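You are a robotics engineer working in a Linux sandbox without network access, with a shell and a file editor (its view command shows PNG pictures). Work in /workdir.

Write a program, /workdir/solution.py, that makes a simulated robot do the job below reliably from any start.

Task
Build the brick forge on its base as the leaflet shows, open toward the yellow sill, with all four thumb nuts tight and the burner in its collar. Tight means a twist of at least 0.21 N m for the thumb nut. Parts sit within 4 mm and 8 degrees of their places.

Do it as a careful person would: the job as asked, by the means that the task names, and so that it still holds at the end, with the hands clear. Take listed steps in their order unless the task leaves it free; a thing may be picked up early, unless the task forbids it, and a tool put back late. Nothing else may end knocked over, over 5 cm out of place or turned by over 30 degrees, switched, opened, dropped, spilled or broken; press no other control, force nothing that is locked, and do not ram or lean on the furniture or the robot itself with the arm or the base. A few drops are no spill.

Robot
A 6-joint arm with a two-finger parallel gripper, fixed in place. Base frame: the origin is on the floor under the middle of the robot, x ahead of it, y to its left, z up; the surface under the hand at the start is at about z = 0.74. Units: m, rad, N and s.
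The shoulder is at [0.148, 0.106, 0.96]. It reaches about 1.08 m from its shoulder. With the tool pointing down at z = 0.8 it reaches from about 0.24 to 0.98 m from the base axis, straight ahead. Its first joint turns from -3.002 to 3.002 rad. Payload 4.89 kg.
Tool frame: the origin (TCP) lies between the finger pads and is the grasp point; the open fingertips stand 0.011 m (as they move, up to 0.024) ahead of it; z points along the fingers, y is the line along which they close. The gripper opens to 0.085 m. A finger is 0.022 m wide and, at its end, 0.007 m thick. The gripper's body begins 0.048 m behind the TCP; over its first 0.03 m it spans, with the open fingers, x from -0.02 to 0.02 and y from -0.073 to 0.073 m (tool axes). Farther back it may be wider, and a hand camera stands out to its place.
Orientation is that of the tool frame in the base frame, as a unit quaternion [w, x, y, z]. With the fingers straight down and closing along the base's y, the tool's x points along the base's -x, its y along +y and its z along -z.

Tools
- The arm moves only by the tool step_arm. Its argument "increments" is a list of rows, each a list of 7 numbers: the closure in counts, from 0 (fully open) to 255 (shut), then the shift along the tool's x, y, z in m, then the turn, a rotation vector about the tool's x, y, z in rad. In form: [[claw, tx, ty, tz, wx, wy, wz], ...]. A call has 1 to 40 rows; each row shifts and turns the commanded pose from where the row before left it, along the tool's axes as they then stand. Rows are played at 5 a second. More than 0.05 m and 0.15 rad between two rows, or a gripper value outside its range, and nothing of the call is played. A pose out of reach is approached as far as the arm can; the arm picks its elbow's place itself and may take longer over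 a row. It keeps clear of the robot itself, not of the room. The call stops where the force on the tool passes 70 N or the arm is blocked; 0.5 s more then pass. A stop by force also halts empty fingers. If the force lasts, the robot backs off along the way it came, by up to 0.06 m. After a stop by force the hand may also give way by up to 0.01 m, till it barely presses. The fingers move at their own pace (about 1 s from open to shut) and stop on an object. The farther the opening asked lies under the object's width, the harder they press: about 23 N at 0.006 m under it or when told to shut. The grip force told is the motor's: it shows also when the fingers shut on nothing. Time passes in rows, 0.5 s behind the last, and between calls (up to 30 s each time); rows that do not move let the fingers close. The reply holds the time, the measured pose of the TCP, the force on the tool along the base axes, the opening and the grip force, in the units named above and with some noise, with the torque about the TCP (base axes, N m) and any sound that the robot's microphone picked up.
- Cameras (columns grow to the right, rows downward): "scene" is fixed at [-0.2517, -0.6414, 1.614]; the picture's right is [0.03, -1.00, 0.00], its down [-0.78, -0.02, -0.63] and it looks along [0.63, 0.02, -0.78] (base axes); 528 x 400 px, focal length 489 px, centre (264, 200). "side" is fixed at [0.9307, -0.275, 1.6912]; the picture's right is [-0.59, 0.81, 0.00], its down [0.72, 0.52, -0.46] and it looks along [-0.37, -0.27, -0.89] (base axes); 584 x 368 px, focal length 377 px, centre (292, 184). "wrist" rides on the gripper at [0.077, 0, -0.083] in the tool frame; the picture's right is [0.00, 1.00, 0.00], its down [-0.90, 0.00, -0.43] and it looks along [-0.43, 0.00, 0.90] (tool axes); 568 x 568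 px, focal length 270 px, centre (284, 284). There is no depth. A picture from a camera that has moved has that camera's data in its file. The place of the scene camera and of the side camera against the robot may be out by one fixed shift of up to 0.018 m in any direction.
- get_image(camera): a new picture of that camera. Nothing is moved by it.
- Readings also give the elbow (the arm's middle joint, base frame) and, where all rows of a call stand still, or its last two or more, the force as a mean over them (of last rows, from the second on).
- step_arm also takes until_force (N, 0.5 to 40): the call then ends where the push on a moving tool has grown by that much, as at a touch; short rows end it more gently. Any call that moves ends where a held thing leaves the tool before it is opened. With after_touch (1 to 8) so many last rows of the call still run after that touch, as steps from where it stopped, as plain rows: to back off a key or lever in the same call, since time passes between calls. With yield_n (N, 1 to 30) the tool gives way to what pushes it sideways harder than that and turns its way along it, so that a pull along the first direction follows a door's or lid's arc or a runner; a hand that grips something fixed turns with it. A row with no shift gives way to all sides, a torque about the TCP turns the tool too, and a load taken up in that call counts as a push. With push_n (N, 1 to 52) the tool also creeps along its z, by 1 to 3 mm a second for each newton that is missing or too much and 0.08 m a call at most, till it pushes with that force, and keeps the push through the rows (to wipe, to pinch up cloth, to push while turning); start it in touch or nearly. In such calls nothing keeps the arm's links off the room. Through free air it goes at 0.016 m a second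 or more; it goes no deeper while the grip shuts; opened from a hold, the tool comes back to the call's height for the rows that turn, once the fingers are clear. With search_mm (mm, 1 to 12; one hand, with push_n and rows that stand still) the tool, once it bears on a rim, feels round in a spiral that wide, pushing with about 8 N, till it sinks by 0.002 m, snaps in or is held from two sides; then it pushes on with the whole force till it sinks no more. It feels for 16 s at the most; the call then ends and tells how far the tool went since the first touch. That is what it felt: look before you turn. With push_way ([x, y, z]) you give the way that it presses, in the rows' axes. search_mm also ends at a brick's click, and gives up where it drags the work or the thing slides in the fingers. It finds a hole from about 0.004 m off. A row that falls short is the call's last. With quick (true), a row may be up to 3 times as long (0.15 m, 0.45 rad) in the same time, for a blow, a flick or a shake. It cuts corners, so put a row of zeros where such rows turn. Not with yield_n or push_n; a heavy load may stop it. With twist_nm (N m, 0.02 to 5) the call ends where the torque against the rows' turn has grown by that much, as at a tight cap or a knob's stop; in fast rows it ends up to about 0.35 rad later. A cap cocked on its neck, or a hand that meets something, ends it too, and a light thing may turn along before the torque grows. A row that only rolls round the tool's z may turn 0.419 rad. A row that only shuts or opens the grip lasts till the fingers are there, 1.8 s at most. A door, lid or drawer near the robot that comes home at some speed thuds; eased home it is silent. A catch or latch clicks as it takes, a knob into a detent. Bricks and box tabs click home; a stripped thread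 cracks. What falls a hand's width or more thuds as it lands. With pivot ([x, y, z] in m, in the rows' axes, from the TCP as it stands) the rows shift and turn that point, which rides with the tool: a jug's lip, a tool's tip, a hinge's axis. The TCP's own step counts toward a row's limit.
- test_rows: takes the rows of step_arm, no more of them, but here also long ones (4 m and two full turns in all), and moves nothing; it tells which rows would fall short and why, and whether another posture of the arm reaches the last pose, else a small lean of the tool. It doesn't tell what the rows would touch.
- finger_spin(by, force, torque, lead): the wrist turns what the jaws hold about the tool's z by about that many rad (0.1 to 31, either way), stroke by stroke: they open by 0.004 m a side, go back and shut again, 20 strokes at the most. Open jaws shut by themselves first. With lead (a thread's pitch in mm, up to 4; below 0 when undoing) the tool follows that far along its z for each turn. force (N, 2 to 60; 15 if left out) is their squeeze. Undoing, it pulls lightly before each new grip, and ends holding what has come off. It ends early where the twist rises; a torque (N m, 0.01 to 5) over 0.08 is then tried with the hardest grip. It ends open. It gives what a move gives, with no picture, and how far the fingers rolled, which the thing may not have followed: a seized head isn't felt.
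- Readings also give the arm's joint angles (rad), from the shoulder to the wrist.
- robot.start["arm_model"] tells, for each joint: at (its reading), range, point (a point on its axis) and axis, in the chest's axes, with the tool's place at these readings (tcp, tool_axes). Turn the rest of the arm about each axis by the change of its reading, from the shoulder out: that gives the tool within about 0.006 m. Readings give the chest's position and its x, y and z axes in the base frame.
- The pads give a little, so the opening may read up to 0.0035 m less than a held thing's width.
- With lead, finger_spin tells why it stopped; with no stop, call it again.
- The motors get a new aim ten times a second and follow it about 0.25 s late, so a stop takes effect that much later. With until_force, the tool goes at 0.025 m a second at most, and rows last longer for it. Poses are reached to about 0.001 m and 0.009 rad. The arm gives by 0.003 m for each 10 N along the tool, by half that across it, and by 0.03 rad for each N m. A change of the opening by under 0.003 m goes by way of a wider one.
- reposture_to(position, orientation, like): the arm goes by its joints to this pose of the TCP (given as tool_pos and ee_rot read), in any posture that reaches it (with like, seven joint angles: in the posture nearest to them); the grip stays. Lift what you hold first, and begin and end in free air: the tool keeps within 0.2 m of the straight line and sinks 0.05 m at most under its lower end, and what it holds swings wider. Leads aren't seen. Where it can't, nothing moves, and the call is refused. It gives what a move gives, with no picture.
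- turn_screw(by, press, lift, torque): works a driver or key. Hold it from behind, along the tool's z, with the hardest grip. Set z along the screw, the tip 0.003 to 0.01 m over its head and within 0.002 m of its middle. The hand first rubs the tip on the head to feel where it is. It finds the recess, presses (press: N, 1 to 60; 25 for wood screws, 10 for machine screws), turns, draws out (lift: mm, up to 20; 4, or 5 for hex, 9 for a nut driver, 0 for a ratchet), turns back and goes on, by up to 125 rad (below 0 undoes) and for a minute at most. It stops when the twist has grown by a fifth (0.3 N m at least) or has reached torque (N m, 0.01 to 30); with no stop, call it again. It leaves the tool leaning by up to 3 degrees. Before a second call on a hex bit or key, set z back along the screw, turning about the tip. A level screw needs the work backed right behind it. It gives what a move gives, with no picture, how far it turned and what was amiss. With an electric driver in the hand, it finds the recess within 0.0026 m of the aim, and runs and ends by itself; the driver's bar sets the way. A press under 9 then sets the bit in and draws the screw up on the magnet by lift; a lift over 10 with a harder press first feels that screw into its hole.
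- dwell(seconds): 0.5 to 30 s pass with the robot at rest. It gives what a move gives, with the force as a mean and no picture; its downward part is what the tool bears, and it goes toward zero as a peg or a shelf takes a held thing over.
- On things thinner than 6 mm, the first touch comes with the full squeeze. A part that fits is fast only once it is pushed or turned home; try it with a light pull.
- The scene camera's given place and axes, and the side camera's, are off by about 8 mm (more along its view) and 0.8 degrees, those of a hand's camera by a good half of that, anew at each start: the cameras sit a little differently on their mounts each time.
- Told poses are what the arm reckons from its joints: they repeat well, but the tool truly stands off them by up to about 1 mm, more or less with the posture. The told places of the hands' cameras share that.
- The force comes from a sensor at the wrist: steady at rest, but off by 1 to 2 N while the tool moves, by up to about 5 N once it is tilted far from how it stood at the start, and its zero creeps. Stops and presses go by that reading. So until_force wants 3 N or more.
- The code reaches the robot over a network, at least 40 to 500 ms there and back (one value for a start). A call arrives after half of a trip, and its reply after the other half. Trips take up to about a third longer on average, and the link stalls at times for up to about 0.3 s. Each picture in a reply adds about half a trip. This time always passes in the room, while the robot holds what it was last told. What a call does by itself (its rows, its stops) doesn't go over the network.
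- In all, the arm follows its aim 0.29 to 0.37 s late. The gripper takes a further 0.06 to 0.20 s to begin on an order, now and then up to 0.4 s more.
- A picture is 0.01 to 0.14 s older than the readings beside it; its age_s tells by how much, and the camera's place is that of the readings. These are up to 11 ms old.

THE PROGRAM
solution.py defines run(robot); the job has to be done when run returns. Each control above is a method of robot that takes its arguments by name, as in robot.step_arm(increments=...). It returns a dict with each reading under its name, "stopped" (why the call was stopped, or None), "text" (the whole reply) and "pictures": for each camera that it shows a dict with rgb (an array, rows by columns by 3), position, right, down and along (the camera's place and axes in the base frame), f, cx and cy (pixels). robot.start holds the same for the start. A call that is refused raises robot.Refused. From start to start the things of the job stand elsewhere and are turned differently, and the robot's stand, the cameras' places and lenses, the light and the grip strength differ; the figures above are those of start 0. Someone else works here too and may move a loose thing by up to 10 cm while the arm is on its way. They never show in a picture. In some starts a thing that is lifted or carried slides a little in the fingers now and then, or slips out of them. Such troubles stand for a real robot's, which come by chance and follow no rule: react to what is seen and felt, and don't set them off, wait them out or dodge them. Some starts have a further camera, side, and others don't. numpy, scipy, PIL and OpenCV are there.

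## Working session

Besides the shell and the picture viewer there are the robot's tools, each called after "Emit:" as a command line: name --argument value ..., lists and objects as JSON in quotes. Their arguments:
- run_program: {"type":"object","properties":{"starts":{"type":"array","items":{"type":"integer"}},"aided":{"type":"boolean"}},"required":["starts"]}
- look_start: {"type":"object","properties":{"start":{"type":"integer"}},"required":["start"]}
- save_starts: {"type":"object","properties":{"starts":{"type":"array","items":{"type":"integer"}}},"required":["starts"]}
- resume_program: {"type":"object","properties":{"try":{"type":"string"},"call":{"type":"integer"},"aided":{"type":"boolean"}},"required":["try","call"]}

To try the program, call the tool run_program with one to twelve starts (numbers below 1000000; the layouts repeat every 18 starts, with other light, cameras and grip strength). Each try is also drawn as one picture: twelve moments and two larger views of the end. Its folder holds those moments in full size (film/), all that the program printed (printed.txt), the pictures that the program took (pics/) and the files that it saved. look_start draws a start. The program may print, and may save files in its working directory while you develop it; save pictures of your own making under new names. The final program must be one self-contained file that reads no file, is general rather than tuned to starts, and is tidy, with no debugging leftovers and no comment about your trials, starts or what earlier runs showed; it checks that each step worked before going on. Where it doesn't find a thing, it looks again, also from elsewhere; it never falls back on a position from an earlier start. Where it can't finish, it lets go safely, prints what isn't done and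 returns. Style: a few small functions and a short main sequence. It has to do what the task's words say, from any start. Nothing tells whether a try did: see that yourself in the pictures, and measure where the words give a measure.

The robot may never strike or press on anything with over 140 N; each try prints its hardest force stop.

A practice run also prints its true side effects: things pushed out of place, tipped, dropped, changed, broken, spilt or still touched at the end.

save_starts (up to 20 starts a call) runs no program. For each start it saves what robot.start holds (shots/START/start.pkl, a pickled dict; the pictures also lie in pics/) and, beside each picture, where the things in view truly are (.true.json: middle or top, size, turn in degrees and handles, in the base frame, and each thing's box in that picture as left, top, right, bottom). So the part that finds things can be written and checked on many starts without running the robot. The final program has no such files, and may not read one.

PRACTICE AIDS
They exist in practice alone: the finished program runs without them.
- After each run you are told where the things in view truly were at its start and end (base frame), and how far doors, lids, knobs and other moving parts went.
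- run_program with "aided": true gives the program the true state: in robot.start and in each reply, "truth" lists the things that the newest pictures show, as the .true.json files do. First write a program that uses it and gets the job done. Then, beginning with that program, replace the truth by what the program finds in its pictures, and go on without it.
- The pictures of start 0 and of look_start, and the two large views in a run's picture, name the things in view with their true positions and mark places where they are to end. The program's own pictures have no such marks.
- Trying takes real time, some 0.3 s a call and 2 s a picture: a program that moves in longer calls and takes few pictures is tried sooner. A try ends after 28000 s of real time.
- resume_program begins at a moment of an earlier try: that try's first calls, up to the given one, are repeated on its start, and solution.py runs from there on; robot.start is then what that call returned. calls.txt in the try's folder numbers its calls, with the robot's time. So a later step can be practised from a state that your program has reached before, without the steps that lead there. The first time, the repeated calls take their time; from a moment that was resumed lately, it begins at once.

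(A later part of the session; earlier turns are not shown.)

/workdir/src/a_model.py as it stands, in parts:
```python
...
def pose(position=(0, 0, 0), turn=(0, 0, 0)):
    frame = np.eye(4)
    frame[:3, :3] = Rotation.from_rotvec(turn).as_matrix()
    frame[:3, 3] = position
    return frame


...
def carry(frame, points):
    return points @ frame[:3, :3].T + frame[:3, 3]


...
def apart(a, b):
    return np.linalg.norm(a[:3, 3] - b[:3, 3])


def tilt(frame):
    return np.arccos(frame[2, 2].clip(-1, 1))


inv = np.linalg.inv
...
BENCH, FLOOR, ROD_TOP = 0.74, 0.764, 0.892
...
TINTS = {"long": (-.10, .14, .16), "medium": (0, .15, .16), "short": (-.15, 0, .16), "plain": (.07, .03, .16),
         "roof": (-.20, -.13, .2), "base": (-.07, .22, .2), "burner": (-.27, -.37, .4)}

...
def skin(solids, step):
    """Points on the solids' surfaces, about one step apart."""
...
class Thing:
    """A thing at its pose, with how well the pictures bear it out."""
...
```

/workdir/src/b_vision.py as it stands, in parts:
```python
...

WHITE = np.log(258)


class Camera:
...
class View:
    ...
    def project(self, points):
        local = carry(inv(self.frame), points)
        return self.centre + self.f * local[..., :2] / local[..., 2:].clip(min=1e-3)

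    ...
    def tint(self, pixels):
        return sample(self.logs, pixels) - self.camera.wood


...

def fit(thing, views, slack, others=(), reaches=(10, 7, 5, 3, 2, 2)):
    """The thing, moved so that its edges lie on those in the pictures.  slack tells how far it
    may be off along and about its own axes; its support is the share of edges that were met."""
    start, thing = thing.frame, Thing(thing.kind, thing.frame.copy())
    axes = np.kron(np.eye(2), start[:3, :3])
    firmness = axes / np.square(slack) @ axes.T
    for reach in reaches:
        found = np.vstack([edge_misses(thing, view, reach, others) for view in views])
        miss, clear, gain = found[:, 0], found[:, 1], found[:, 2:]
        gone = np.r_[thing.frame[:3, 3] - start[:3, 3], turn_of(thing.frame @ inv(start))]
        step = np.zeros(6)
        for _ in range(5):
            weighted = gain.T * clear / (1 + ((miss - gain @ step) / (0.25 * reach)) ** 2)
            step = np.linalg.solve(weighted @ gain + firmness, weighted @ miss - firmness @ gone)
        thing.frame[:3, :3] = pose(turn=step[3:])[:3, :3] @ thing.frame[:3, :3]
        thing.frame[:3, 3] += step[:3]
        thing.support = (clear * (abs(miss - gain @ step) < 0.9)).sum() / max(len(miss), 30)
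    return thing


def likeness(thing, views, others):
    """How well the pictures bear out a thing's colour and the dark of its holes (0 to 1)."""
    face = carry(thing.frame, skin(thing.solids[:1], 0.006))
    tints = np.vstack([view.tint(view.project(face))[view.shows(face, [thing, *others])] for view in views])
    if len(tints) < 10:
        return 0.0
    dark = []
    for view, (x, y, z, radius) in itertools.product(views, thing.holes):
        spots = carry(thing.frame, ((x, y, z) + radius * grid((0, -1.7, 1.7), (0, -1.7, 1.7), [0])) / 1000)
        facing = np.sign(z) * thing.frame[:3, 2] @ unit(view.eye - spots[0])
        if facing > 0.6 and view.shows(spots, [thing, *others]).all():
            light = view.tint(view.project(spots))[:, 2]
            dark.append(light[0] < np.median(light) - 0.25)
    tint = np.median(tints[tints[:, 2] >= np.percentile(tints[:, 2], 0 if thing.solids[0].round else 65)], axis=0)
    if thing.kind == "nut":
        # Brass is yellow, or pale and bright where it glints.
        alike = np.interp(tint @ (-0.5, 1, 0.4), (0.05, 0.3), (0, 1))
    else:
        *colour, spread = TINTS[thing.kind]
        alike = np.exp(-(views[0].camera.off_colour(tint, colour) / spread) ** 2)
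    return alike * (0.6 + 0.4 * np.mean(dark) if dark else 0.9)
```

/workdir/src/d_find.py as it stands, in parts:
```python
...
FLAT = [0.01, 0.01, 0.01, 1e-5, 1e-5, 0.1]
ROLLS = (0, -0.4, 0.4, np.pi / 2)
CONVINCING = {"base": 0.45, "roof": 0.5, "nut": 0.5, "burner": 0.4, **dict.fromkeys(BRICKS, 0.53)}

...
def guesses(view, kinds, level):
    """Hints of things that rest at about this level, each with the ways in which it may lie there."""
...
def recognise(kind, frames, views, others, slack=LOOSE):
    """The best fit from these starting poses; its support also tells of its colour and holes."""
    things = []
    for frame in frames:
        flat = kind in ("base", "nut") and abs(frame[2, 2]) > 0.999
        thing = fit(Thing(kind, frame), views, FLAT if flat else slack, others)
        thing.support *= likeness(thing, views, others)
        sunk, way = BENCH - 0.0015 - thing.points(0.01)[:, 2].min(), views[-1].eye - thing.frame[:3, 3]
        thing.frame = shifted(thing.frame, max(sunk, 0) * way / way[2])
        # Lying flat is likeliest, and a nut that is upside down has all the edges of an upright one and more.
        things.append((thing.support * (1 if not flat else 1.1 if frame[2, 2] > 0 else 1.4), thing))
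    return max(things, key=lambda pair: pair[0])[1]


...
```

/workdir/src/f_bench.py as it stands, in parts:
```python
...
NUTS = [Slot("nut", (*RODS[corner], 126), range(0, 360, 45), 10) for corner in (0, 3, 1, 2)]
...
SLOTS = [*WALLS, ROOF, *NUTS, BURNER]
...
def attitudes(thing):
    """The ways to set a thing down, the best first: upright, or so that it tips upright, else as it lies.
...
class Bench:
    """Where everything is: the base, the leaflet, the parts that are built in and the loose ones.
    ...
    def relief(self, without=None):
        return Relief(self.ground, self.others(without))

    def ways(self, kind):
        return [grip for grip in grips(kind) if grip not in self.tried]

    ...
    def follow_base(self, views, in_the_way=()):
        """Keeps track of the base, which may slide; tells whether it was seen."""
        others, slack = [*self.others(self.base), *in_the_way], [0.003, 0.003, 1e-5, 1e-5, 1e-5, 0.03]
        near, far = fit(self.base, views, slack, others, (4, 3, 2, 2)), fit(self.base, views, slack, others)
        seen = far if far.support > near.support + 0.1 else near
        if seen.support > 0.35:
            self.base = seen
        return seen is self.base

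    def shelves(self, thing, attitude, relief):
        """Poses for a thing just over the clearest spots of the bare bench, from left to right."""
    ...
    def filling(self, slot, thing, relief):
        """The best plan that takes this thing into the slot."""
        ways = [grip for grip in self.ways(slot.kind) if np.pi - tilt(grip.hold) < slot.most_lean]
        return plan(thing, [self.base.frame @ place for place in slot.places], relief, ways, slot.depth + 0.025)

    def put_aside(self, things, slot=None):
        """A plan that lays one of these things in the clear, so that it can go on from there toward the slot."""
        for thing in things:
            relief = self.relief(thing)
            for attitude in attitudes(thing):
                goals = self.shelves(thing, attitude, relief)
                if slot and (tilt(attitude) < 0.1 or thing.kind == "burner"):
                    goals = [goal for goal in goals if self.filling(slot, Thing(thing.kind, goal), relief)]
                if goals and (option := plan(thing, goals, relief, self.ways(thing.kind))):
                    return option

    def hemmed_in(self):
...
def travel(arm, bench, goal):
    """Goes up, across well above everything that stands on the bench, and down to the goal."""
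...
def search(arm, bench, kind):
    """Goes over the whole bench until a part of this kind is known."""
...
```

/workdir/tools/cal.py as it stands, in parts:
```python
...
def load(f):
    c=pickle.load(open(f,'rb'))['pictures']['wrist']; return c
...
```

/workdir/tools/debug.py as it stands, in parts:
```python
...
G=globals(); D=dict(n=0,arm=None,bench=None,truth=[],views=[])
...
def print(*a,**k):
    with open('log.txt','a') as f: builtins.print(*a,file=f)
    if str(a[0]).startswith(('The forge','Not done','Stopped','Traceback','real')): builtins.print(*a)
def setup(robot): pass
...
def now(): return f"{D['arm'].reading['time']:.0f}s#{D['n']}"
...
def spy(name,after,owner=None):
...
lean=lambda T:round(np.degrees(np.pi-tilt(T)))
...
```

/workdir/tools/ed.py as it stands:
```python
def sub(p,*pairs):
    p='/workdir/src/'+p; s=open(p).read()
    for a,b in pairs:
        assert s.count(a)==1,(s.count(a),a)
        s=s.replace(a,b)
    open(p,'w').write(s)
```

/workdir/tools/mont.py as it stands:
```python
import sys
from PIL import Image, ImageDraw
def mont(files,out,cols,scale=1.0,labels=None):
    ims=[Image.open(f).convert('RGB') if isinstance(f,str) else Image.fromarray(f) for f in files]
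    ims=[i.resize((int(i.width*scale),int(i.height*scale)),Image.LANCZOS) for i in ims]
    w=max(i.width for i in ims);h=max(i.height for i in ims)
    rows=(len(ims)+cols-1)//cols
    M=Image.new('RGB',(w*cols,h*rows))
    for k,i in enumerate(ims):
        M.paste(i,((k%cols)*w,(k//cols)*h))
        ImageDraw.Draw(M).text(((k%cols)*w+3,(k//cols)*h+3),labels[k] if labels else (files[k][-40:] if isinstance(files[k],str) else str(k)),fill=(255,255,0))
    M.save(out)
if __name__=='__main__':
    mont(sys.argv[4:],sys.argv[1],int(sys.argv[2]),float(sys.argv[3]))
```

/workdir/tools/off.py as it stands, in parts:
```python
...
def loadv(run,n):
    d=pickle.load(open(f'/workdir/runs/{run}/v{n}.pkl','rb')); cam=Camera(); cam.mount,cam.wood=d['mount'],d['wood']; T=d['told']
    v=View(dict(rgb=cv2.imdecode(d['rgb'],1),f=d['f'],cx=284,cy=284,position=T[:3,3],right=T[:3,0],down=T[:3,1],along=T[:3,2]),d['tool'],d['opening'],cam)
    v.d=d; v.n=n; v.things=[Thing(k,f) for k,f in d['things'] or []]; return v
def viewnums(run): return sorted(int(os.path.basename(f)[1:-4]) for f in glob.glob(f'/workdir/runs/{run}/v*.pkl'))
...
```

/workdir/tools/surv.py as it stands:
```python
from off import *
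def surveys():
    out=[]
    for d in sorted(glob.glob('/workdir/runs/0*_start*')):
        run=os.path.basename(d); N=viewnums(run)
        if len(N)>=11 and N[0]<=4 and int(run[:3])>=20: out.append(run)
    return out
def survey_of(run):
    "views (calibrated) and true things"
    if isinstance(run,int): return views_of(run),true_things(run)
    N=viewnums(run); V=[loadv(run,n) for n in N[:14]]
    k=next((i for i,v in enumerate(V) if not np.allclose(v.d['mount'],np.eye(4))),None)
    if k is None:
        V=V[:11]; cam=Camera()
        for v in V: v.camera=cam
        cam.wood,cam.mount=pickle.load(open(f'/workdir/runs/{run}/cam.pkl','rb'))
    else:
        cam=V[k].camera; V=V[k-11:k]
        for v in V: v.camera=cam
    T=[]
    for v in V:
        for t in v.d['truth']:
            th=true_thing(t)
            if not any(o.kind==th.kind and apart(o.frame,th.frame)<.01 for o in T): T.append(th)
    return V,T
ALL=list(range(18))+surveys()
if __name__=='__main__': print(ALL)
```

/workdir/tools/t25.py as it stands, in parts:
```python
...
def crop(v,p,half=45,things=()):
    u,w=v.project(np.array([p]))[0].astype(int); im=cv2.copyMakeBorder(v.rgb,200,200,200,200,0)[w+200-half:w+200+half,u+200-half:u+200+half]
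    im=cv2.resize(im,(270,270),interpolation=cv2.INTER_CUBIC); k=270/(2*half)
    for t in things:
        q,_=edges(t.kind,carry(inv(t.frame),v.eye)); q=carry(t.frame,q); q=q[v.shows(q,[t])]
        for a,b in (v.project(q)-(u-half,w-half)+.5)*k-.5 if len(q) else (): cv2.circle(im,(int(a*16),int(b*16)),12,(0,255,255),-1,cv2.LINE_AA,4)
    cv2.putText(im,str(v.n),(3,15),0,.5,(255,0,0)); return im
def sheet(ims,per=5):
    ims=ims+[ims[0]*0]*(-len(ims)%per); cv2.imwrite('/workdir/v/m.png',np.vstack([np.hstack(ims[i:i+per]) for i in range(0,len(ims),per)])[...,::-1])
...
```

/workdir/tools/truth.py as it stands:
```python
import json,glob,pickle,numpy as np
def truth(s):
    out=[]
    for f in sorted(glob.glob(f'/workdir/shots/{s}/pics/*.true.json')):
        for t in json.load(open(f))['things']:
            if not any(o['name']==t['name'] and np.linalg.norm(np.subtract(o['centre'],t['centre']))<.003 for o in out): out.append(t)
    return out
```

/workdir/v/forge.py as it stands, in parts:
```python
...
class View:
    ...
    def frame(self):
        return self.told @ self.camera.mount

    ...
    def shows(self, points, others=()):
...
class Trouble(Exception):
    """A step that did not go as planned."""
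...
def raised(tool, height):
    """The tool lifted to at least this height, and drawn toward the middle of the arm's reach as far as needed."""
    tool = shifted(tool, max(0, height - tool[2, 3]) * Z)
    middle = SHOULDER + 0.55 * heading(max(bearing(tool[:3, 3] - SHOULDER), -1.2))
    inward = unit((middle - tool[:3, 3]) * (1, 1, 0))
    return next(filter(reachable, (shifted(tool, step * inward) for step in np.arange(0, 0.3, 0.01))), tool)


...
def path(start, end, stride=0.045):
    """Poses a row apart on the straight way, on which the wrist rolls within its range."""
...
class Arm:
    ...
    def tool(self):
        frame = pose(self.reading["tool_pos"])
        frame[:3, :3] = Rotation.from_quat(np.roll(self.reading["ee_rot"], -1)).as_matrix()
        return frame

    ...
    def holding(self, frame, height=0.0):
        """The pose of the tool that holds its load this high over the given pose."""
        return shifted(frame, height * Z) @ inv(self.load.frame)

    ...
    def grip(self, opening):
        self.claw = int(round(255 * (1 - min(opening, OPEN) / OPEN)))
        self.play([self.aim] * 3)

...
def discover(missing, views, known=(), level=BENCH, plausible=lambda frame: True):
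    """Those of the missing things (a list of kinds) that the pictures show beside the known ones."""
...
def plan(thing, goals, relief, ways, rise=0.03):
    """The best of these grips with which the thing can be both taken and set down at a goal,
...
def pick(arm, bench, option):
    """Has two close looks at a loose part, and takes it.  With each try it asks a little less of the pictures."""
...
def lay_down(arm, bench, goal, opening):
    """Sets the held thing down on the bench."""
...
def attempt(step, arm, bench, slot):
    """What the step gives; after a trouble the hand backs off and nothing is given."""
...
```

View /workdir/v/m.png

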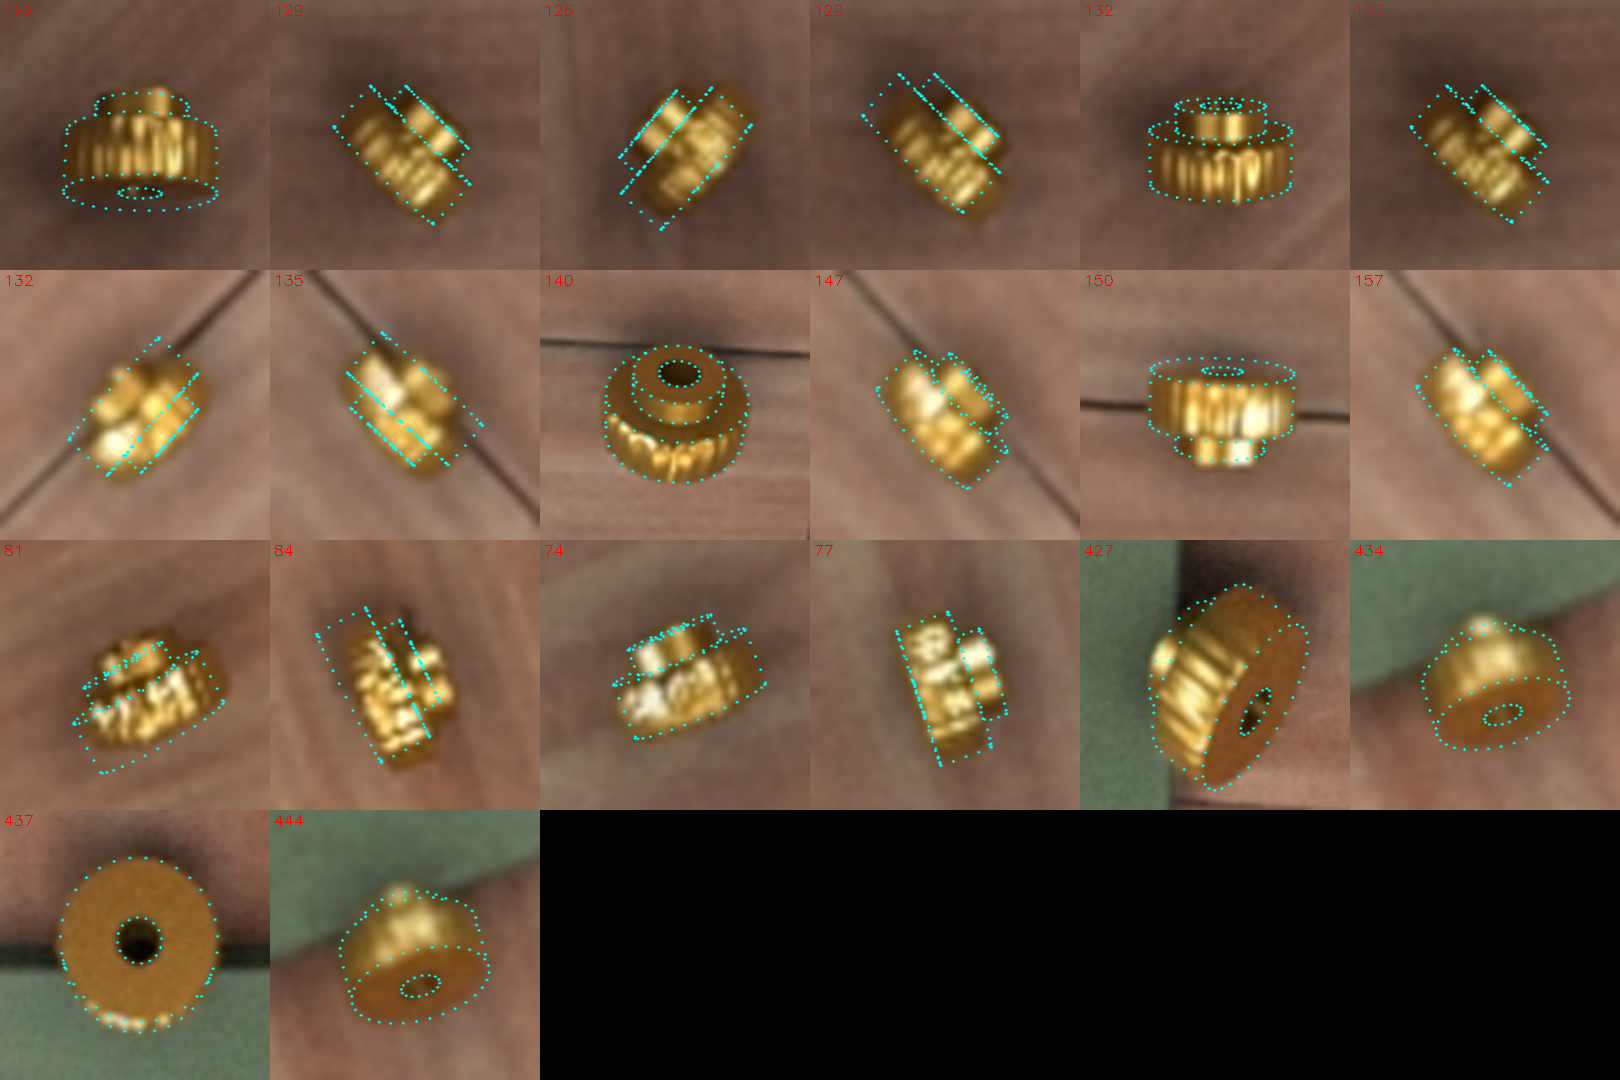

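```bash
cd /workdir/tools && cat > t48.py <<'E'
from surv import *
import off
f='/workdir/v/nutcases.pkl'
if not os.path.exists(f):
    C=[]
    for run in surveys():
        N=viewnums(run); prev=None; cnt=0
        if run=='024_start43': N=N[:60]
        for n in N[11:]:
            v=loadv(run,n)
            if v.opening<.08 or abs(v.tool[2,3]-1.05)>.01: prev=None; continue
            if prev and n-prev.n<=3 and apart(prev.tool,v.tool)<.1:
                for x in v.d['truth']:
                    if 'nut' in x['name'] and x['centre'][2]<.8 and (x['tilt']>10 or cnt<1) and all(w.shows(np.array([x['centre']]))[0] for w in (v,prev)):
                        cnt+=x['tilt']<=10; C.append((run,prev.n,n,np.array(x['centre']),x['tilt']))
                prev=None
            else: prev=v
    pickle.dump(C,open(f,'wb'))
C=pickle.load(open(f,'rb')); print(len(C))
oldfit=off.fit
for name in sys.argv[1:]:
    R=eval(name); off.fit=lambda t,v,s,o=(),r=None:oldfit(t,v,s,o,R)
    res={}
    for run,a,b,p,tl in C:
        V=[loadv(run,a),loadv(run,b)]; fo=off.discover(['nut'],V,plausible=lambda F:np.linalg.norm(F[:3,3]-p)<.03)
        k='none' if not fo else 'ok' if np.linalg.norm(fo[0].frame[:3,3]-p)<.0035 and abs(np.degrees(tilt(fo[0].frame))-tl)<8 else 'off'
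        res.setdefault(int(round(tl,-1)),Counter())[k]+=1
    print(name,{k:dict(v) for k,v in sorted(res.items())},flush=True)
E
export OMP_NUM_THREADS=1; python3 t48.py; (python3 t48.py "(10,7,5,3,2,2)" "(3,2,2,2)" > ../v/a0.txt & python3 t48.py "(5,3,2,2)" "(4,3,3,2,2,2)" > ../v/a1.txt; wait); cat ../v/a0.txt ../v/a1.txt
```

```text
70
70
(10,7,5,3,2,2) {0: {'ok': 25, 'none': 1}, 50: {'off': 5, 'ok': 2}, 90: {'ok': 14, 'off': 11, 'none': 2}, 180: {'ok': 10}}
(3,2,2,2) {0: {'ok': 25, 'none': 1}, 50: {'none': 3, 'ok': 2, 'off': 2}, 90: {'ok': 20, 'none': 2, 'off': 5}, 180: {'ok': 10}}
70
(5,3,2,2) {0: {'ok': 25, 'none': 1}, 50: {'none': 2, 'off': 3, 'ok': 2}, 90: {'ok': 20, 'none': 2, 'off': 5}, 180: {'ok': 10}}
(4,3,3,2,2,2) {0: {'ok': 25, 'none': 1}, 50: {'none': 3, 'ok': 2, 'off': 2}, 90: {'ok': 19, 'none': 2, 'off': 6}, 180: {'ok': 10}}
```

```bash
cd /workdir/tools && python3 - <<'E'
from ed import sub
sub('d_find.py',('''        thing = fit(Thing(kind, frame), views, FLAT if flat else slack, others)
''','''        thing = fit(Thing(kind, frame), views, FLAT if flat else slack, others, NARROW if kind == "nut" else WIDE)
'''))
sub('b_vision.py',('''others=(), reaches=(10, 7, 5, 3, 2, 2)):''','''others=(), reaches=WIDE):'''),('''WHITE = np.log(258)
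''','''WHITE = np.log(258)
WIDE, NARROW = (10, 7, 5, 3, 2, 2), (5, 3, 2, 2)  # How far edges are looked for, in pixels, round by round.
'''))
sub('f_bench.py',('''others, (4, 3, 2, 2))''','''others, NARROW)'''))
E
cat > t49.py <<'E'
from t25 import *
ims=[]
for run,ns in (('025_start54',(40,43)),('025_start54',(48,57,60)),('025_start54',(74,77)),('025_start60',(40,43)),('025_start60',(65,69,72)),('025_start62',(52,55)),('025_start62',(58,62,65)),('024_start46',(568,571)),('025_start71',(27,36,39))):
    N=viewnums(run); V=[loadv(run,n) for n in ns if n in N]
    p=np.array(next(x['centre'] for v in V[::-1] for x in v.d['truth'] if 'burner' in x['name']))
    f=discover(['burner'],V)
    print(run,[v.n for v in V],[(np.round((t.frame[:3,3]-p)*1000,1),round(np.degrees(tilt(t.frame))),round(t.support,2),round(likeness(t,V,[]),2)) for t in f])
    for t in f:
        face=carry(t.frame,skin(t.solids[:1],.006)); print('   ',np.median(np.vstack([v.tint(v.project(face))[v.shows(face,[t])] for v in V]),0))
    for v in V[:1]: ims.append(crop(v,p,int(max(20,22/np.linalg.norm(v.eye-p))),f))
sheet(ims,5)
E
python3 t49.py
```

```text
025_start54 [40, 43] [(array([-0.6, -0.6,  1.4]), 93, np.float64(0.46), np.float64(0.69))]
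    [-0.4059 -0.5279 -0.237 ]
025_start54 [48, 57, 60] []
025_start54 [74, 77] [(array([-0.5,  0. ,  1.2]), 92, np.float64(0.42), np.float64(0.63))]
    [-0.4407 -0.5339 -0.2104]
025_start60 [40, 43] [(array([-0.6, -0.5,  3.3]), 95, np.float64(0.43), np.float64(0.69))]
    [-0.4    -0.5293 -0.1413]
025_start60 [65, 69, 72] [(array([-0.4, -0.7, -0.4]), 90, np.float64(0.46), np.float64(0.81))]
    [-0.3299 -0.4882 -0.261 ]
025_start62 [52, 55] [(array([1.4, 0.6, 0.9]), 92, np.float64(0.6), np.float64(0.82))]
    [-0.1655 -0.3025 -0.1802]
025_start62 [58, 62, 65] []
024_start46 [568, 571] [(array([-0.6,  2.9, -0.1]), 91, np.float64(0.43), np.float64(0.86))]
    [-0.189  -0.3903 -0.5069]
025_start71 [27, 36, 39] []
```

View /workdir/v/m.png

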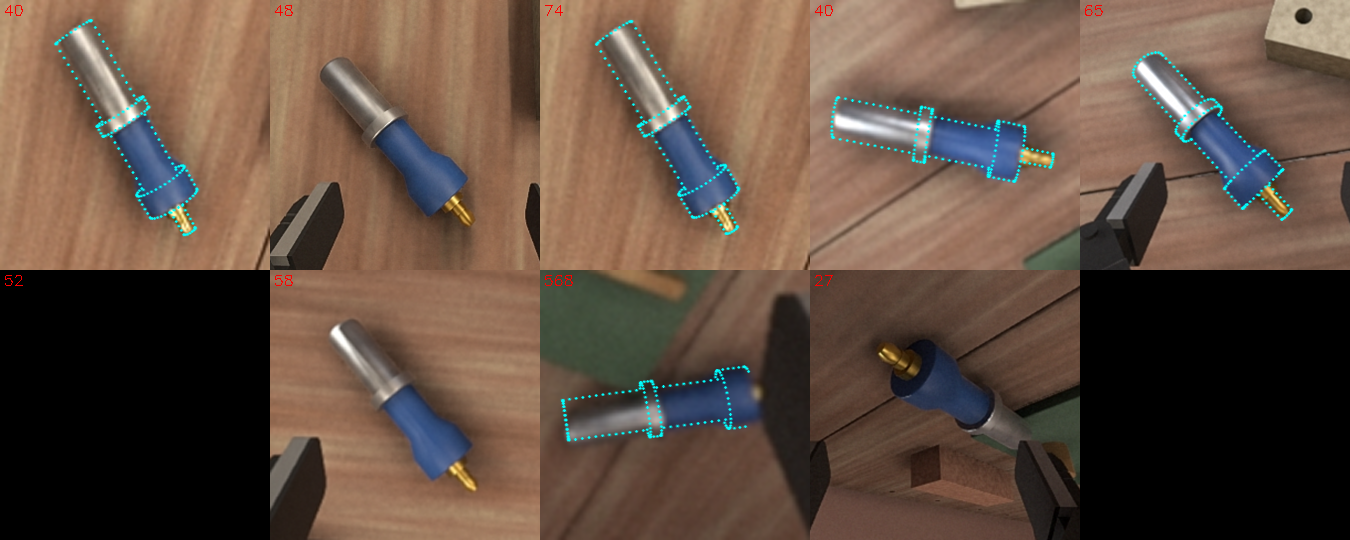

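```bash
cd /workdir/tools && python3 - <<'E'
from ed import sub
sub('b_vision.py',('''    else:
        *colour, spread = TINTS[thing.kind]
''','''    elif thing.kind == "burner":
        alike = np.interp(-tint[1], (0.05, 0.27), (0, 1))
    else:
        *colour, spread = TINTS[thing.kind]
'''))
sub('a_model.py',(''', "burner": (-.27, -.37, .4)}''','''}'''))
sub('d_find.py',('''"burner": 0.4,''','''"burner": 0.42,'''))
E
python3 t49.py | grep -v '^  '; python3 - <<'E'
from t25 import *
V=[loadv('025_start62',n) for n in (58,62,65)]
p=np.array(next(x['centre'] for v in V[::-1] for x in v.d['truth'] if 'burner' in x['name']))
for v in V:
    for s,k,F in guesses(v,['burner'],BENCH):
        t=recognise('burner',F,V,[]); print(v.n,round(s,2),np.round((F[0][:3,3]-p)*1000),np.round((t.frame[:3,3]-p)*1000),round(t.support,2),v.project(p[None]))
E
```

```text
025_start54 [40, 43] [(array([-0.6, -0.6,  1.4]), 93, np.float64(0.64), np.float64(0.9))]
025_start54 [48, 57, 60] []
025_start54 [74, 77] [(array([-0.5,  0. ,  1.2]), 92, np.float64(0.6), np.float64(0.9))]
025_start60 [40, 43] [(array([-0.6, -0.5,  3.3]), 95, np.float64(0.52), np.float64(0.9))]
025_start60 [65, 69, 72] [(array([-0.4, -0.7, -0.4]), 90, np.float64(0.52), np.float64(0.9))]
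025_start62 [52, 55] [(array([1.4, 0.6, 0.9]), 92, np.float64(0.61), np.float64(0.9))]
025_start62 [58, 62, 65] [(array([ 0.4, -0.1,  1.3]), 92, np.float64(0.51), np.float64(0.9))]
024_start46 [568, 571] [(array([-0.6,  2.9, -0.1]), 91, np.float64(0.45), np.float64(0.9))]
025_start71 [27, 36, 39] []
58 0.53 [10. 19. 51.] [15. 13. 46.] 0.19 [[252.0729 308.8674]]
58 0.56 [10. 19. 51.] [16. 14. 46.] 0.18 [[252.0729 308.8674]]
58 0.8 [-1. -0.  5.] [ 0. -0.  1.] 0.51 [[252.0729 308.8674]]
58 0.9 [-1. -0.  5.] [ 0. -0.  1.] 0.51 [[252.0729 308.8674]]
62 0.68 [-0. 17. 51.] [-6. 17. 58.] 0.0 [[259.9069 200.9587]]
62 0.7 [ 0. 17. 51.] [-6. 17. 57.] 0.0 [[259.9069 200.9587]]
62 0.77 [-2. -0.  5.] [ 0. -0.  1.] 0.51 [[259.9069 200.9587]]
62 0.87 [-1.  0.  5.] [ 0. -0.  1.] 0.52 [[259.9069 200.9587]]
65 0.68 [16.  2. 51.] [12. -2. 70.] 0.0 [[301.7072 194.3206]]
65 0.7 [16.  2. 51.] [12. -2. 71.] 0.0 [[301.7072 194.3206]]
65 0.77 [-0. -1.  5.] [ 0. -0.  1.] 0.52 [[301.7072 194.3206]]
65 0.87 [ 0. -1.  5.] [ 0. -0.  1.] 0.52 [[301.7072 194.3206]]
```

```bash
cd /workdir/tools && python3 - <<'E'
from ed import sub
sub('d_find.py',('''"burner": 0.42,''','''"burner": 0.4,'''))
sub('f_bench.py',('''            relief = self.relief(thing)
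            for attitude in attitudes(thing):
                goals = self.shelves(thing, attitude, relief)
                if slot and (tilt(attitude) < 0.1 or thing.kind == "burner"):
                    goals = [goal for goal in goals if self.filling(slot, Thing(thing.kind, goal), relief)]
                if goals and (option := plan(thing, goals, relief, self.ways(thing.kind))):
                    return option
''','''            relief, ways, choices, better = self.relief(thing), self.ways(thing.kind), attitudes(thing), []
            for attitude in choices:
                goals = shelves = self.shelves(thing, attitude, relief)
                if slot and (tilt(attitude) < 0.1 or attitude is choices[-1]):
                    goals = [laid.frame for laid in (Thing(thing.kind, goal) for goal in shelves)
                             if self.filling(slot, laid, relief) or better and plan(laid, better, relief, ways)]
                if goals and (option := plan(thing, goals, relief, ways)):
                    return option
                better = shelves[::3]
'''))
E
cat > upset2.py <<'E'
def setup(robot):
    old_survey=survey
    spy('grip',lambda r,a,o:o==0 and print('  shut',a.opening),Arm)
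    def step(arm,b,t,slot=None,drop=0):
        def go(arm,b,s):
            t0=time.process_time(); o=b.put_aside([t],slot)
            if not o: raise Trouble('NO PLAN')
            print('DROP' if drop else 'STEP',t.kind,now(),np.round(t.frame[:3,3]*1000),f'tilt {np.degrees(tilt(t.frame)):.0f}->{np.degrees(tilt(o.goal)):.0f} cost {o.cost:.0f} lean {lean(t.frame@o.grip.take)},{lean(o.goal@o.grip.hold)} open {o.opening*1000:.0f} wider {o.grip.wider} cpu {time.process_time()-t0:.0f}')
            pick(arm,b,o)
            if drop: travel(arm,b,raised(arm.holding(o.goal,drop),0)); arm.load=None; arm.grip(.06)
            else: lay_down(arm,b,o.goal,o.release)
        attempt(go,arm,b,SLOTS[0]); attempt(take_stock,arm,b,SLOTS[0]); search(arm,b,t.kind)
        return next((x for x in b.loose if x.kind==t.kind),None)
    def new(arm):
        b=old_survey(arm); keep=attitudes; ways=Bench.ways
        t=next(t for t in b.loose if t.kind=='burner')
        if tilt(t.frame)<.9:
            G['attitudes']=lambda t:[pose(turn=np.pi/2*X)]; t=step(arm,b,t); G['attitudes']=keep
        for k in range(2):
            Bench.ways=lambda self,kind:[g for g in ways(self,kind) if g.wider]
            t=t and tilt(t.frame)>.9 and step(arm,b,t)
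        Bench.ways=ways
        t=min((t for t in b.loose if t.kind=='nut'),key=lambda t:np.linalg.norm(t.frame[:3,3]-b.desk[:3,3]+.25*b.desk[:3,0]))
        for k,x in enumerate(x for x in list(b.loose) if x.kind=='nut' and x is not t):
            b.built[NUTS[k+1]]=Thing('nut',inv(b.base.frame)@x.frame); b.loose.remove(x)
        for ang,h in ((1.2,.1),(.7,.14),(1.4,.06)):
            if not t: break
            b.tried.clear(); G['attitudes']=lambda t:[pose(turn=ang*X),pose(turn=.5*X)]; t=step(arm,b,t,None,h); G['attitudes']=keep; b.tried.clear()
            for k in range(6):
                if not t or tilt(t.frame)<.1: break
                t=step(arm,b,t,NUTS[0])
        raise Trouble('test over')
    G['survey']=new
E
sed -i "s/'Not done','Stopped'/'Stopped'/" debug.py; cd .. && tools/build.sh debug upset2
```

```text
1388 solution.py
```

Emit:
run_program --starts '[54,57,60,62,63,68]' --aided true

```text
start 54: the program ran to its end; ended at 710 s after 306 calls; force stops 0; side effects: thumb nut on the floor; picture: runs/026_start54/film.png
truly, at the start (base frame, m): forge base middle [0.523, -0.643, 0.816], turned 136.0 degrees; long brick middle [0.769, -0.466, 0.765], turned -45.0 degrees; short brick middle [0.119, -0.941, 0.756], turned 127.0 degrees; short brick middle [0.347, -0.695, 0.764], turned 86.0 degrees; medium brick middle [0.886, -0.423, 0.762], turned -46.0 degrees; medium brick middle [0.742, -0.535, 0.765], turned -44.0 degrees; plain brick middle [0.133, -0.769, 0.761], turned 3.0 degrees; long brick middle [0.725, -0.316, 0.765], turned -50.0 degrees; short brick middle [0.296, -0.559, 0.756], turned 48.0 degrees; short brick middle [0.578, -0.444, 0.765], turned 129.0 degrees; forge roof middle [0.363, -0.915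, 0.785], turned -135.0 degrees; gas burner middle [0.211, -0.636, 0.801], turned 51.0 degrees; thumb nut middle [0.445, -0.457, 0.748], turned -46.0 degrees; thumb nut middle [0.733, -0.188, 0.748], turned -23.0 degrees; thumb nut middle [0.585, -0.294, 0.748], turned 7.0 degrees; thumb nut middle [0.514, -0.339, 0.748], turned -165.0 degrees
truly, at the end (base frame, m): forge base middle [0.523, -0.643, 0.816], turned 136.0 degrees; long brick middle [0.769, -0.466, 0.765], turned -45.0 degrees; short brick middle [0.119, -0.941, 0.756], turned 127.0 degrees; short brick middle [0.347, -0.695, 0.764], turned 86.0 degrees; medium brick middle [0.886, -0.423, 0.762], turned -46.0 degrees; medium brick middle [0.742, -0.535, 0.765], turned -44.0 degrees; plain brick middle [0.133, -0.769, 0.761], turned 3.0 degrees; long brick middle [0.725, -0.316, 0.765], turned -50.0 degrees; short brick middle [0.296, -0.559, 0.756], turned 48.0 degrees; short brick middle [0.578, -0.444, 0.765], turned 129.0 degrees; forge roof middle [0.363, -0.915, 0.785], turned -135.0 degrees; gas burner middle [0.089, -0.616, 0.755], turned -157.0 degrees; thumb nut middle [0.562, 0.55, 0.008], turned -92.0 degrees; thumb nut middle [0.733, -0.188, 0.748], turned -23.0 degrees; thumb nut middle [0.585, -0.294, 0.748], turned 7.0 degrees; thumb nut middle [0.514, -0.339, 0.748], turned -165.0 degrees
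Stopped: test over
real 941 cpu 152 began 02:30

start 57: the program ran to its end; ended at 531 s after 228 calls; force stops 0; side effects: none; picture: runs/026_start57/film.png
truly, at the start (base frame, m): forge base middle [0.62, -0.065, 0.816], turned -95.0 degrees; long brick middle [0.723, 0.264, 0.765], turned 0.0 degrees; short brick middle [0.584, -0.318, 0.765], turned 0.0 degrees; short brick middle [0.594, -0.392, 0.765], turned 177.0 degrees; medium brick middle [0.787, 0.068, 0.763], turned 103.0 degrees; medium brick middle [0.753, 0.196, 0.765], turned 1.0 degrees; plain brick middle [0.569, -0.542, 0.761], turned -135.0 degrees; long brick middle [0.763, 0.357, 0.765], turned 173.0 degrees; short brick middle [0.567, 0.187, 0.765], turned 72.0 degrees; short brick middle [0.506, 0.407, 0.756], turned -170.0 degrees; forge roof middle [0.751, -0.36, 0.785], turned -91.0 degrees; gas burner middle [0.458, -0.232, 0.801], turned 76.0 degrees; thumb nut middle [0.642, 0.196, 0.757], turned 135.0 degrees; thumb nut middle [0.474, 0.039, 0.748], turned 164.0 degrees; thumb nut middle [0.641, 0.108, 0.757], turned 142.0 degrees; thumb nut middle [0.475, 0.204, 0.748], turned -130.0 degrees
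truly, at the end (base frame, m): forge base middle [0.62, -0.065, 0.816], turned -95.0 degrees; long brick middle [0.723, 0.264, 0.765], turned 0.0 degrees; short brick middle [0.584, -0.318, 0.765], turned 0.0 degrees; short brick middle [0.594, -0.392, 0.765], turned 177.0 degrees; medium brick middle [0.787, 0.068, 0.763], turned 103.0 degrees; medium brick middle [0.753, 0.196, 0.765], turned 1.0 degrees; plain brick middle [0.569, -0.542, 0.761], turned -135.0 degrees; long brick middle [0.763, 0.357, 0.765], turned 173.0 degrees; short brick middle [0.567, 0.187, 0.765], turned 72.0 degrees; short brick middle [0.506, 0.407, 0.756], turned -170.0 degrees; forge roof middle [0.751, -0.36, 0.785], turned -91.0 degrees; gas burner middle [0.414, -0.24, 0.755], turned -174.0 degrees; thumb nut middle [0.642, 0.196, 0.757], turned 135.0 degrees; thumb nut middle [0.367, 0.317, 0.748], turned -170.0 degrees; thumb nut middle [0.641, 0.108, 0.757], turned 142.0 degrees; thumb nut middle [0.475, 0.204, 0.748], turned -130.0 degrees
Stopped: test over
real 827 cpu 189 began 02:30

start 60: the program ran to its end; ended at 525 s after 224 calls; force stops 0; side effects: none; picture: runs/026_start60/film.png
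truly, at the start (base frame, m): forge base middle [0.505, -0.588, 0.816], turned 48.0 degrees; long brick middle [0.804, -0.431, 0.765], turned -45.0 degrees; short brick middle [0.306, -0.62, 0.763], turned -55.0 degrees; short brick middle [0.333, -0.471, 0.756], turned 83.0 degrees; medium brick middle [0.729, -0.548, 0.765], turned -45.0 degrees; medium brick middle [0.777, -0.5, 0.765], turned -44.0 degrees; plain brick middle [0.103, -0.815, 0.762], turned -139.0 degrees; long brick middle [0.731, -0.163, 0.756], turned 135.0 degrees; short brick middle [0.522, -0.235, 0.756], turned 20.0 degrees; short brick middle [0.605, -0.452, 0.765], turned 116.0 degrees; forge roof middle [0.377, -0.88, 0.785], turned -141.0 degrees; gas burner middle [0.367, -0.688, 0.81], turned 139.0 degrees; thumb nut middle [0.88, -0.385, 0.757], turned -142.0 degrees; thumb nut middle [0.754, -0.305, 0.757], turned 165.0 degrees; thumb nut middle [0.649, -0.18, 0.748], turned -6.0 degrees; thumb nut middle [0.925, -0.356, 0.748], turned 59.0 degrees
truly, at the end (base frame, m): forge base middle [0.505, -0.588, 0.816], turned 48.0 degrees; long brick middle [0.804, -0.431, 0.765], turned -45.0 degrees; short brick middle [0.306, -0.62, 0.763], turned -55.0 degrees; short brick middle [0.333, -0.471, 0.756], turned 83.0 degrees; medium brick middle [0.729, -0.548, 0.765], turned -45.0 degrees; medium brick middle [0.777, -0.5, 0.765], turned -44.0 degrees; plain brick middle [0.103, -0.815, 0.762], turned -139.0 degrees; long brick middle [0.731, -0.163, 0.756], turned 135.0 degrees; short brick middle [0.522, -0.235, 0.756], turned 20.0 degrees; short brick middle [0.605, -0.452, 0.765], turned 116.0 degrees; forge roof middle [0.377, -0.88, 0.785], turned -141.0 degrees; gas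 burner middle [0.486, -0.34, 0.755], turned -89.0 degrees; thumb nut middle [0.88, -0.385, 0.757], turned -142.0 degrees; thumb nut middle [0.754, -0.305, 0.757], turned 165.0 degrees; thumb nut middle [0.441, -0.41, 0.748], turned -75.0 degrees; thumb nut middle [0.925, -0.356, 0.748], turned 59.0 degrees
Stopped: test over
real 713 cpu 151 began 02:31

start 62: the program ran to its end; ended at 362 s after 147 calls; force stops 0; side effects: none; picture: runs/026_start62/film.png
truly, at the start (base frame, m): forge base middle [0.638, -0.005, 0.816], turned -90.0 degrees; long brick middle [0.723, 0.314, 0.765], turned 0.0 degrees; short brick middle [0.556, -0.501, 0.756], turned 16.0 degrees; short brick middle [0.498, -0.171, 0.762], turned 9.0 degrees; medium brick middle [0.753, 0.178, 0.765], turned 0.0 degrees; medium brick middle [0.753, 0.246, 0.765], turned 1.0 degrees; plain brick middle [0.789, -0.054, 0.756], turned -94.0 degrees; long brick middle [0.75, 0.385, 0.765], turned -8.0 degrees; short brick middle [0.474, 0.306, 0.756], turned -100.0 degrees; short brick middle [0.46, 0.14, 0.756], turned -170.0 degrees; forge roof middle [0.754, -0.29, 0.785], turned -90.0 degrees; gas burner middle [0.44, -0.327, 0.801], turned 149.0 degrees; thumb nut middle [0.461, 0.074, 0.748], turned 56.0 degrees; thumb nut middle [0.608, 0.2, 0.757], turned 151.0 degrees; thumb nut middle [0.496, 0.428, 0.748], turned 72.0 degrees; thumb nut middle [0.422, 0.202, 0.748], turned -104.0 degrees
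truly, at the end (base frame, m): forge base middle [0.638, -0.005, 0.816], turned -90.0 degrees; long brick middle [0.723, 0.314, 0.765], turned 0.0 degrees; short brick middle [0.556, -0.501, 0.756], turned 16.0 degrees; short brick middle [0.498, -0.171, 0.762], turned 9.0 degrees; medium brick middle [0.753, 0.178, 0.765], turned 0.0 degrees; medium brick middle [0.753, 0.246, 0.765], turned 1.0 degrees; plain brick middle [0.789, -0.054, 0.756], turned -94.0 degrees; long brick middle [0.75, 0.385, 0.765], turned -8.0 degrees; short brick middle [0.474, 0.306, 0.756], turned -100.0 degrees; short brick middle [0.46, 0.14, 0.756], turned -170.0 degrees; forge roof middle [0.754, -0.29, 0.785], turned -90.0 degrees; gas burner middle [0.359, 0.375, 0.755], turned 86.0 degrees; thumb nut middle [0.324, 0.185, 0.755], turned 92.0 degrees; thumb nut middle [0.608, 0.2, 0.757], turned 151.0 degrees; thumb nut middle [0.496, 0.428, 0.748], turned 72.0 degrees; thumb nut middle [0.422, 0.202, 0.748], turned -104.0 degrees
Stopped: test over
real 515 cpu 92 began 02:30

start 63: the program ran to its end; ended at 1014 s after 238 calls; force stops 0; side effects: none; picture: runs/026_start63/film.png
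truly, at the start (base frame, m): forge base middle [0.473, -0.611, 0.816], turned -135.0 degrees; long brick middle [0.774, -0.431, 0.765], turned 137.0 degrees; short brick middle [0.328, -0.505, 0.756], turned 174.0 degrees; short brick middle [-0.011, -0.805, 0.756], turned 63.0 degrees; medium brick middle [0.658, -0.548, 0.765], turned -45.0 degrees; medium brick middle [0.706, -0.5, 0.765], turned -44.0 degrees; plain brick middle [0.216, -0.744, 0.765], turned -139.0 degrees; long brick middle [0.841, -0.398, 0.765], turned -36.0 degrees; short brick middle [0.577, -0.417, 0.765], turned 20.0 degrees; short brick middle [0.489, -0.196, 0.756], turned -132.0 degrees; forge roof middle [0.336, -0.855, 0.785], turned -134.0 degrees; gas burner middle [0.121, -0.912, 0.801], turned -121.0 degrees; thumb nut middle [0.365, -0.395, 0.748], turned -135.0 degrees; thumb nut middle [0.738, -0.228, 0.748], turned -169.0 degrees; thumb nut middle [0.523, -0.373, 0.757], turned -34.0 degrees; thumb nut middle [0.439, -0.433, 0.748], turned 147.0 degrees
truly, at the end (base frame, m): forge base middle [0.473, -0.611, 0.816], turned -135.0 degrees; long brick middle [0.774, -0.431, 0.765], turned 137.0 degrees; short brick middle [0.328, -0.505, 0.756], turned 174.0 degrees; short brick middle [-0.011, -0.805, 0.756], turned 63.0 degrees; medium brick middle [0.658, -0.548, 0.765], turned -45.0 degrees; medium brick middle [0.706, -0.5, 0.765], turned -44.0 degrees; plain brick middle [0.216, -0.744, 0.765], turned -139.0 degrees; long brick middle [0.841, -0.398, 0.765], turned -36.0 degrees; short brick middle [0.577, -0.417, 0.765], turned 20.0 degrees; short brick middle [0.489, -0.196, 0.756], turned -132.0 degrees; forge roof middle [0.336, -0.855, 0.785], turned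 -134.0 degrees; gas burner middle [0.121, -0.912, 0.801], turned -121.0 degrees; thumb nut middle [0.155, -0.554, 0.755], turned 180.0 degrees; thumb nut middle [0.738, -0.228, 0.748], turned -169.0 degrees; thumb nut middle [0.523, -0.373, 0.757], turned -34.0 degrees; thumb nut middle [0.439, -0.433, 0.748], turned 147.0 degrees
Stopped: test over
real 1995 cpu 1065 began 02:30

start 68: the program ran to its end; ended at 315 s after 137 calls; force stops 0; side effects: none; picture: runs/026_start68/film.png
truly, at the start (base frame, m): forge base middle [0.485, -0.557, 0.816], turned -139.0 degrees; long brick middle [0.733, -0.36, 0.765], turned -45.0 degrees; short brick middle [0.188, -0.498, 0.756], turned 107.0 degrees; short brick middle [0.263, -0.395, 0.756], turned 1.0 degrees; medium brick middle [0.658, -0.477, 0.765], turned -45.0 degrees; medium brick middle [0.741, -0.462, 0.765], turned 126.0 degrees; plain brick middle [0.234, -0.692, 0.765], turned 49.0 degrees; long brick middle [0.725, -0.21, 0.765], turned -39.0 degrees; short brick middle [0.54, -0.359, 0.765], turned -44.0 degrees; short brick middle [0.385, -0.297, 0.756], turned -103.0 degrees; forge roof middle [0.328, -0.809, 0.785], turned -135.0 degrees; gas burner middle [0.082, -0.842, 0.755], turned 125.0 degrees; thumb nut middle [0.581, -0.042, 0.748], turned 174.0 degrees; thumb nut middle [0.583, -0.159, 0.748], turned 17.0 degrees; thumb nut middle [0.433, -0.201, 0.748], turned 104.0 degrees; thumb nut middle [0.616, -0.209, 0.757], turned -46.0 degrees
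truly, at the end (base frame, m): forge base middle [0.485, -0.557, 0.816], turned -139.0 degrees; long brick middle [0.733, -0.36, 0.765], turned -45.0 degrees; short brick middle [0.188, -0.498, 0.756], turned 107.0 degrees; short brick middle [0.263, -0.395, 0.756], turned 1.0 degrees; medium brick middle [0.658, -0.477, 0.765], turned -45.0 degrees; medium brick middle [0.741, -0.462, 0.765], turned 126.0 degrees; plain brick middle [0.234, -0.692, 0.765], turned 49.0 degrees; long brick middle [0.725, -0.21, 0.765], turned -39.0 degrees; short brick middle [0.54, -0.359, 0.765], turned -44.0 degrees; short brick middle [0.385, -0.297, 0.756], turned -103.0 degrees; forge roof middle [0.328, -0.809, 0.785], turned -135.0 degrees; gas burner middle [0.082, -0.842, 0.755], turned 125.0 degrees; thumb nut middle [0.581, -0.042, 0.748], turned 174.0 degrees; thumb nut middle [0.583, -0.159, 0.748], turned 17.0 degrees; thumb nut middle [0.046, -0.593, 0.748], turned 30.0 degrees; thumb nut middle [0.616, -0.209, 0.757], turned -46.0 degrees
Stopped: test over
real 432 cpu 83 began 02:31
```

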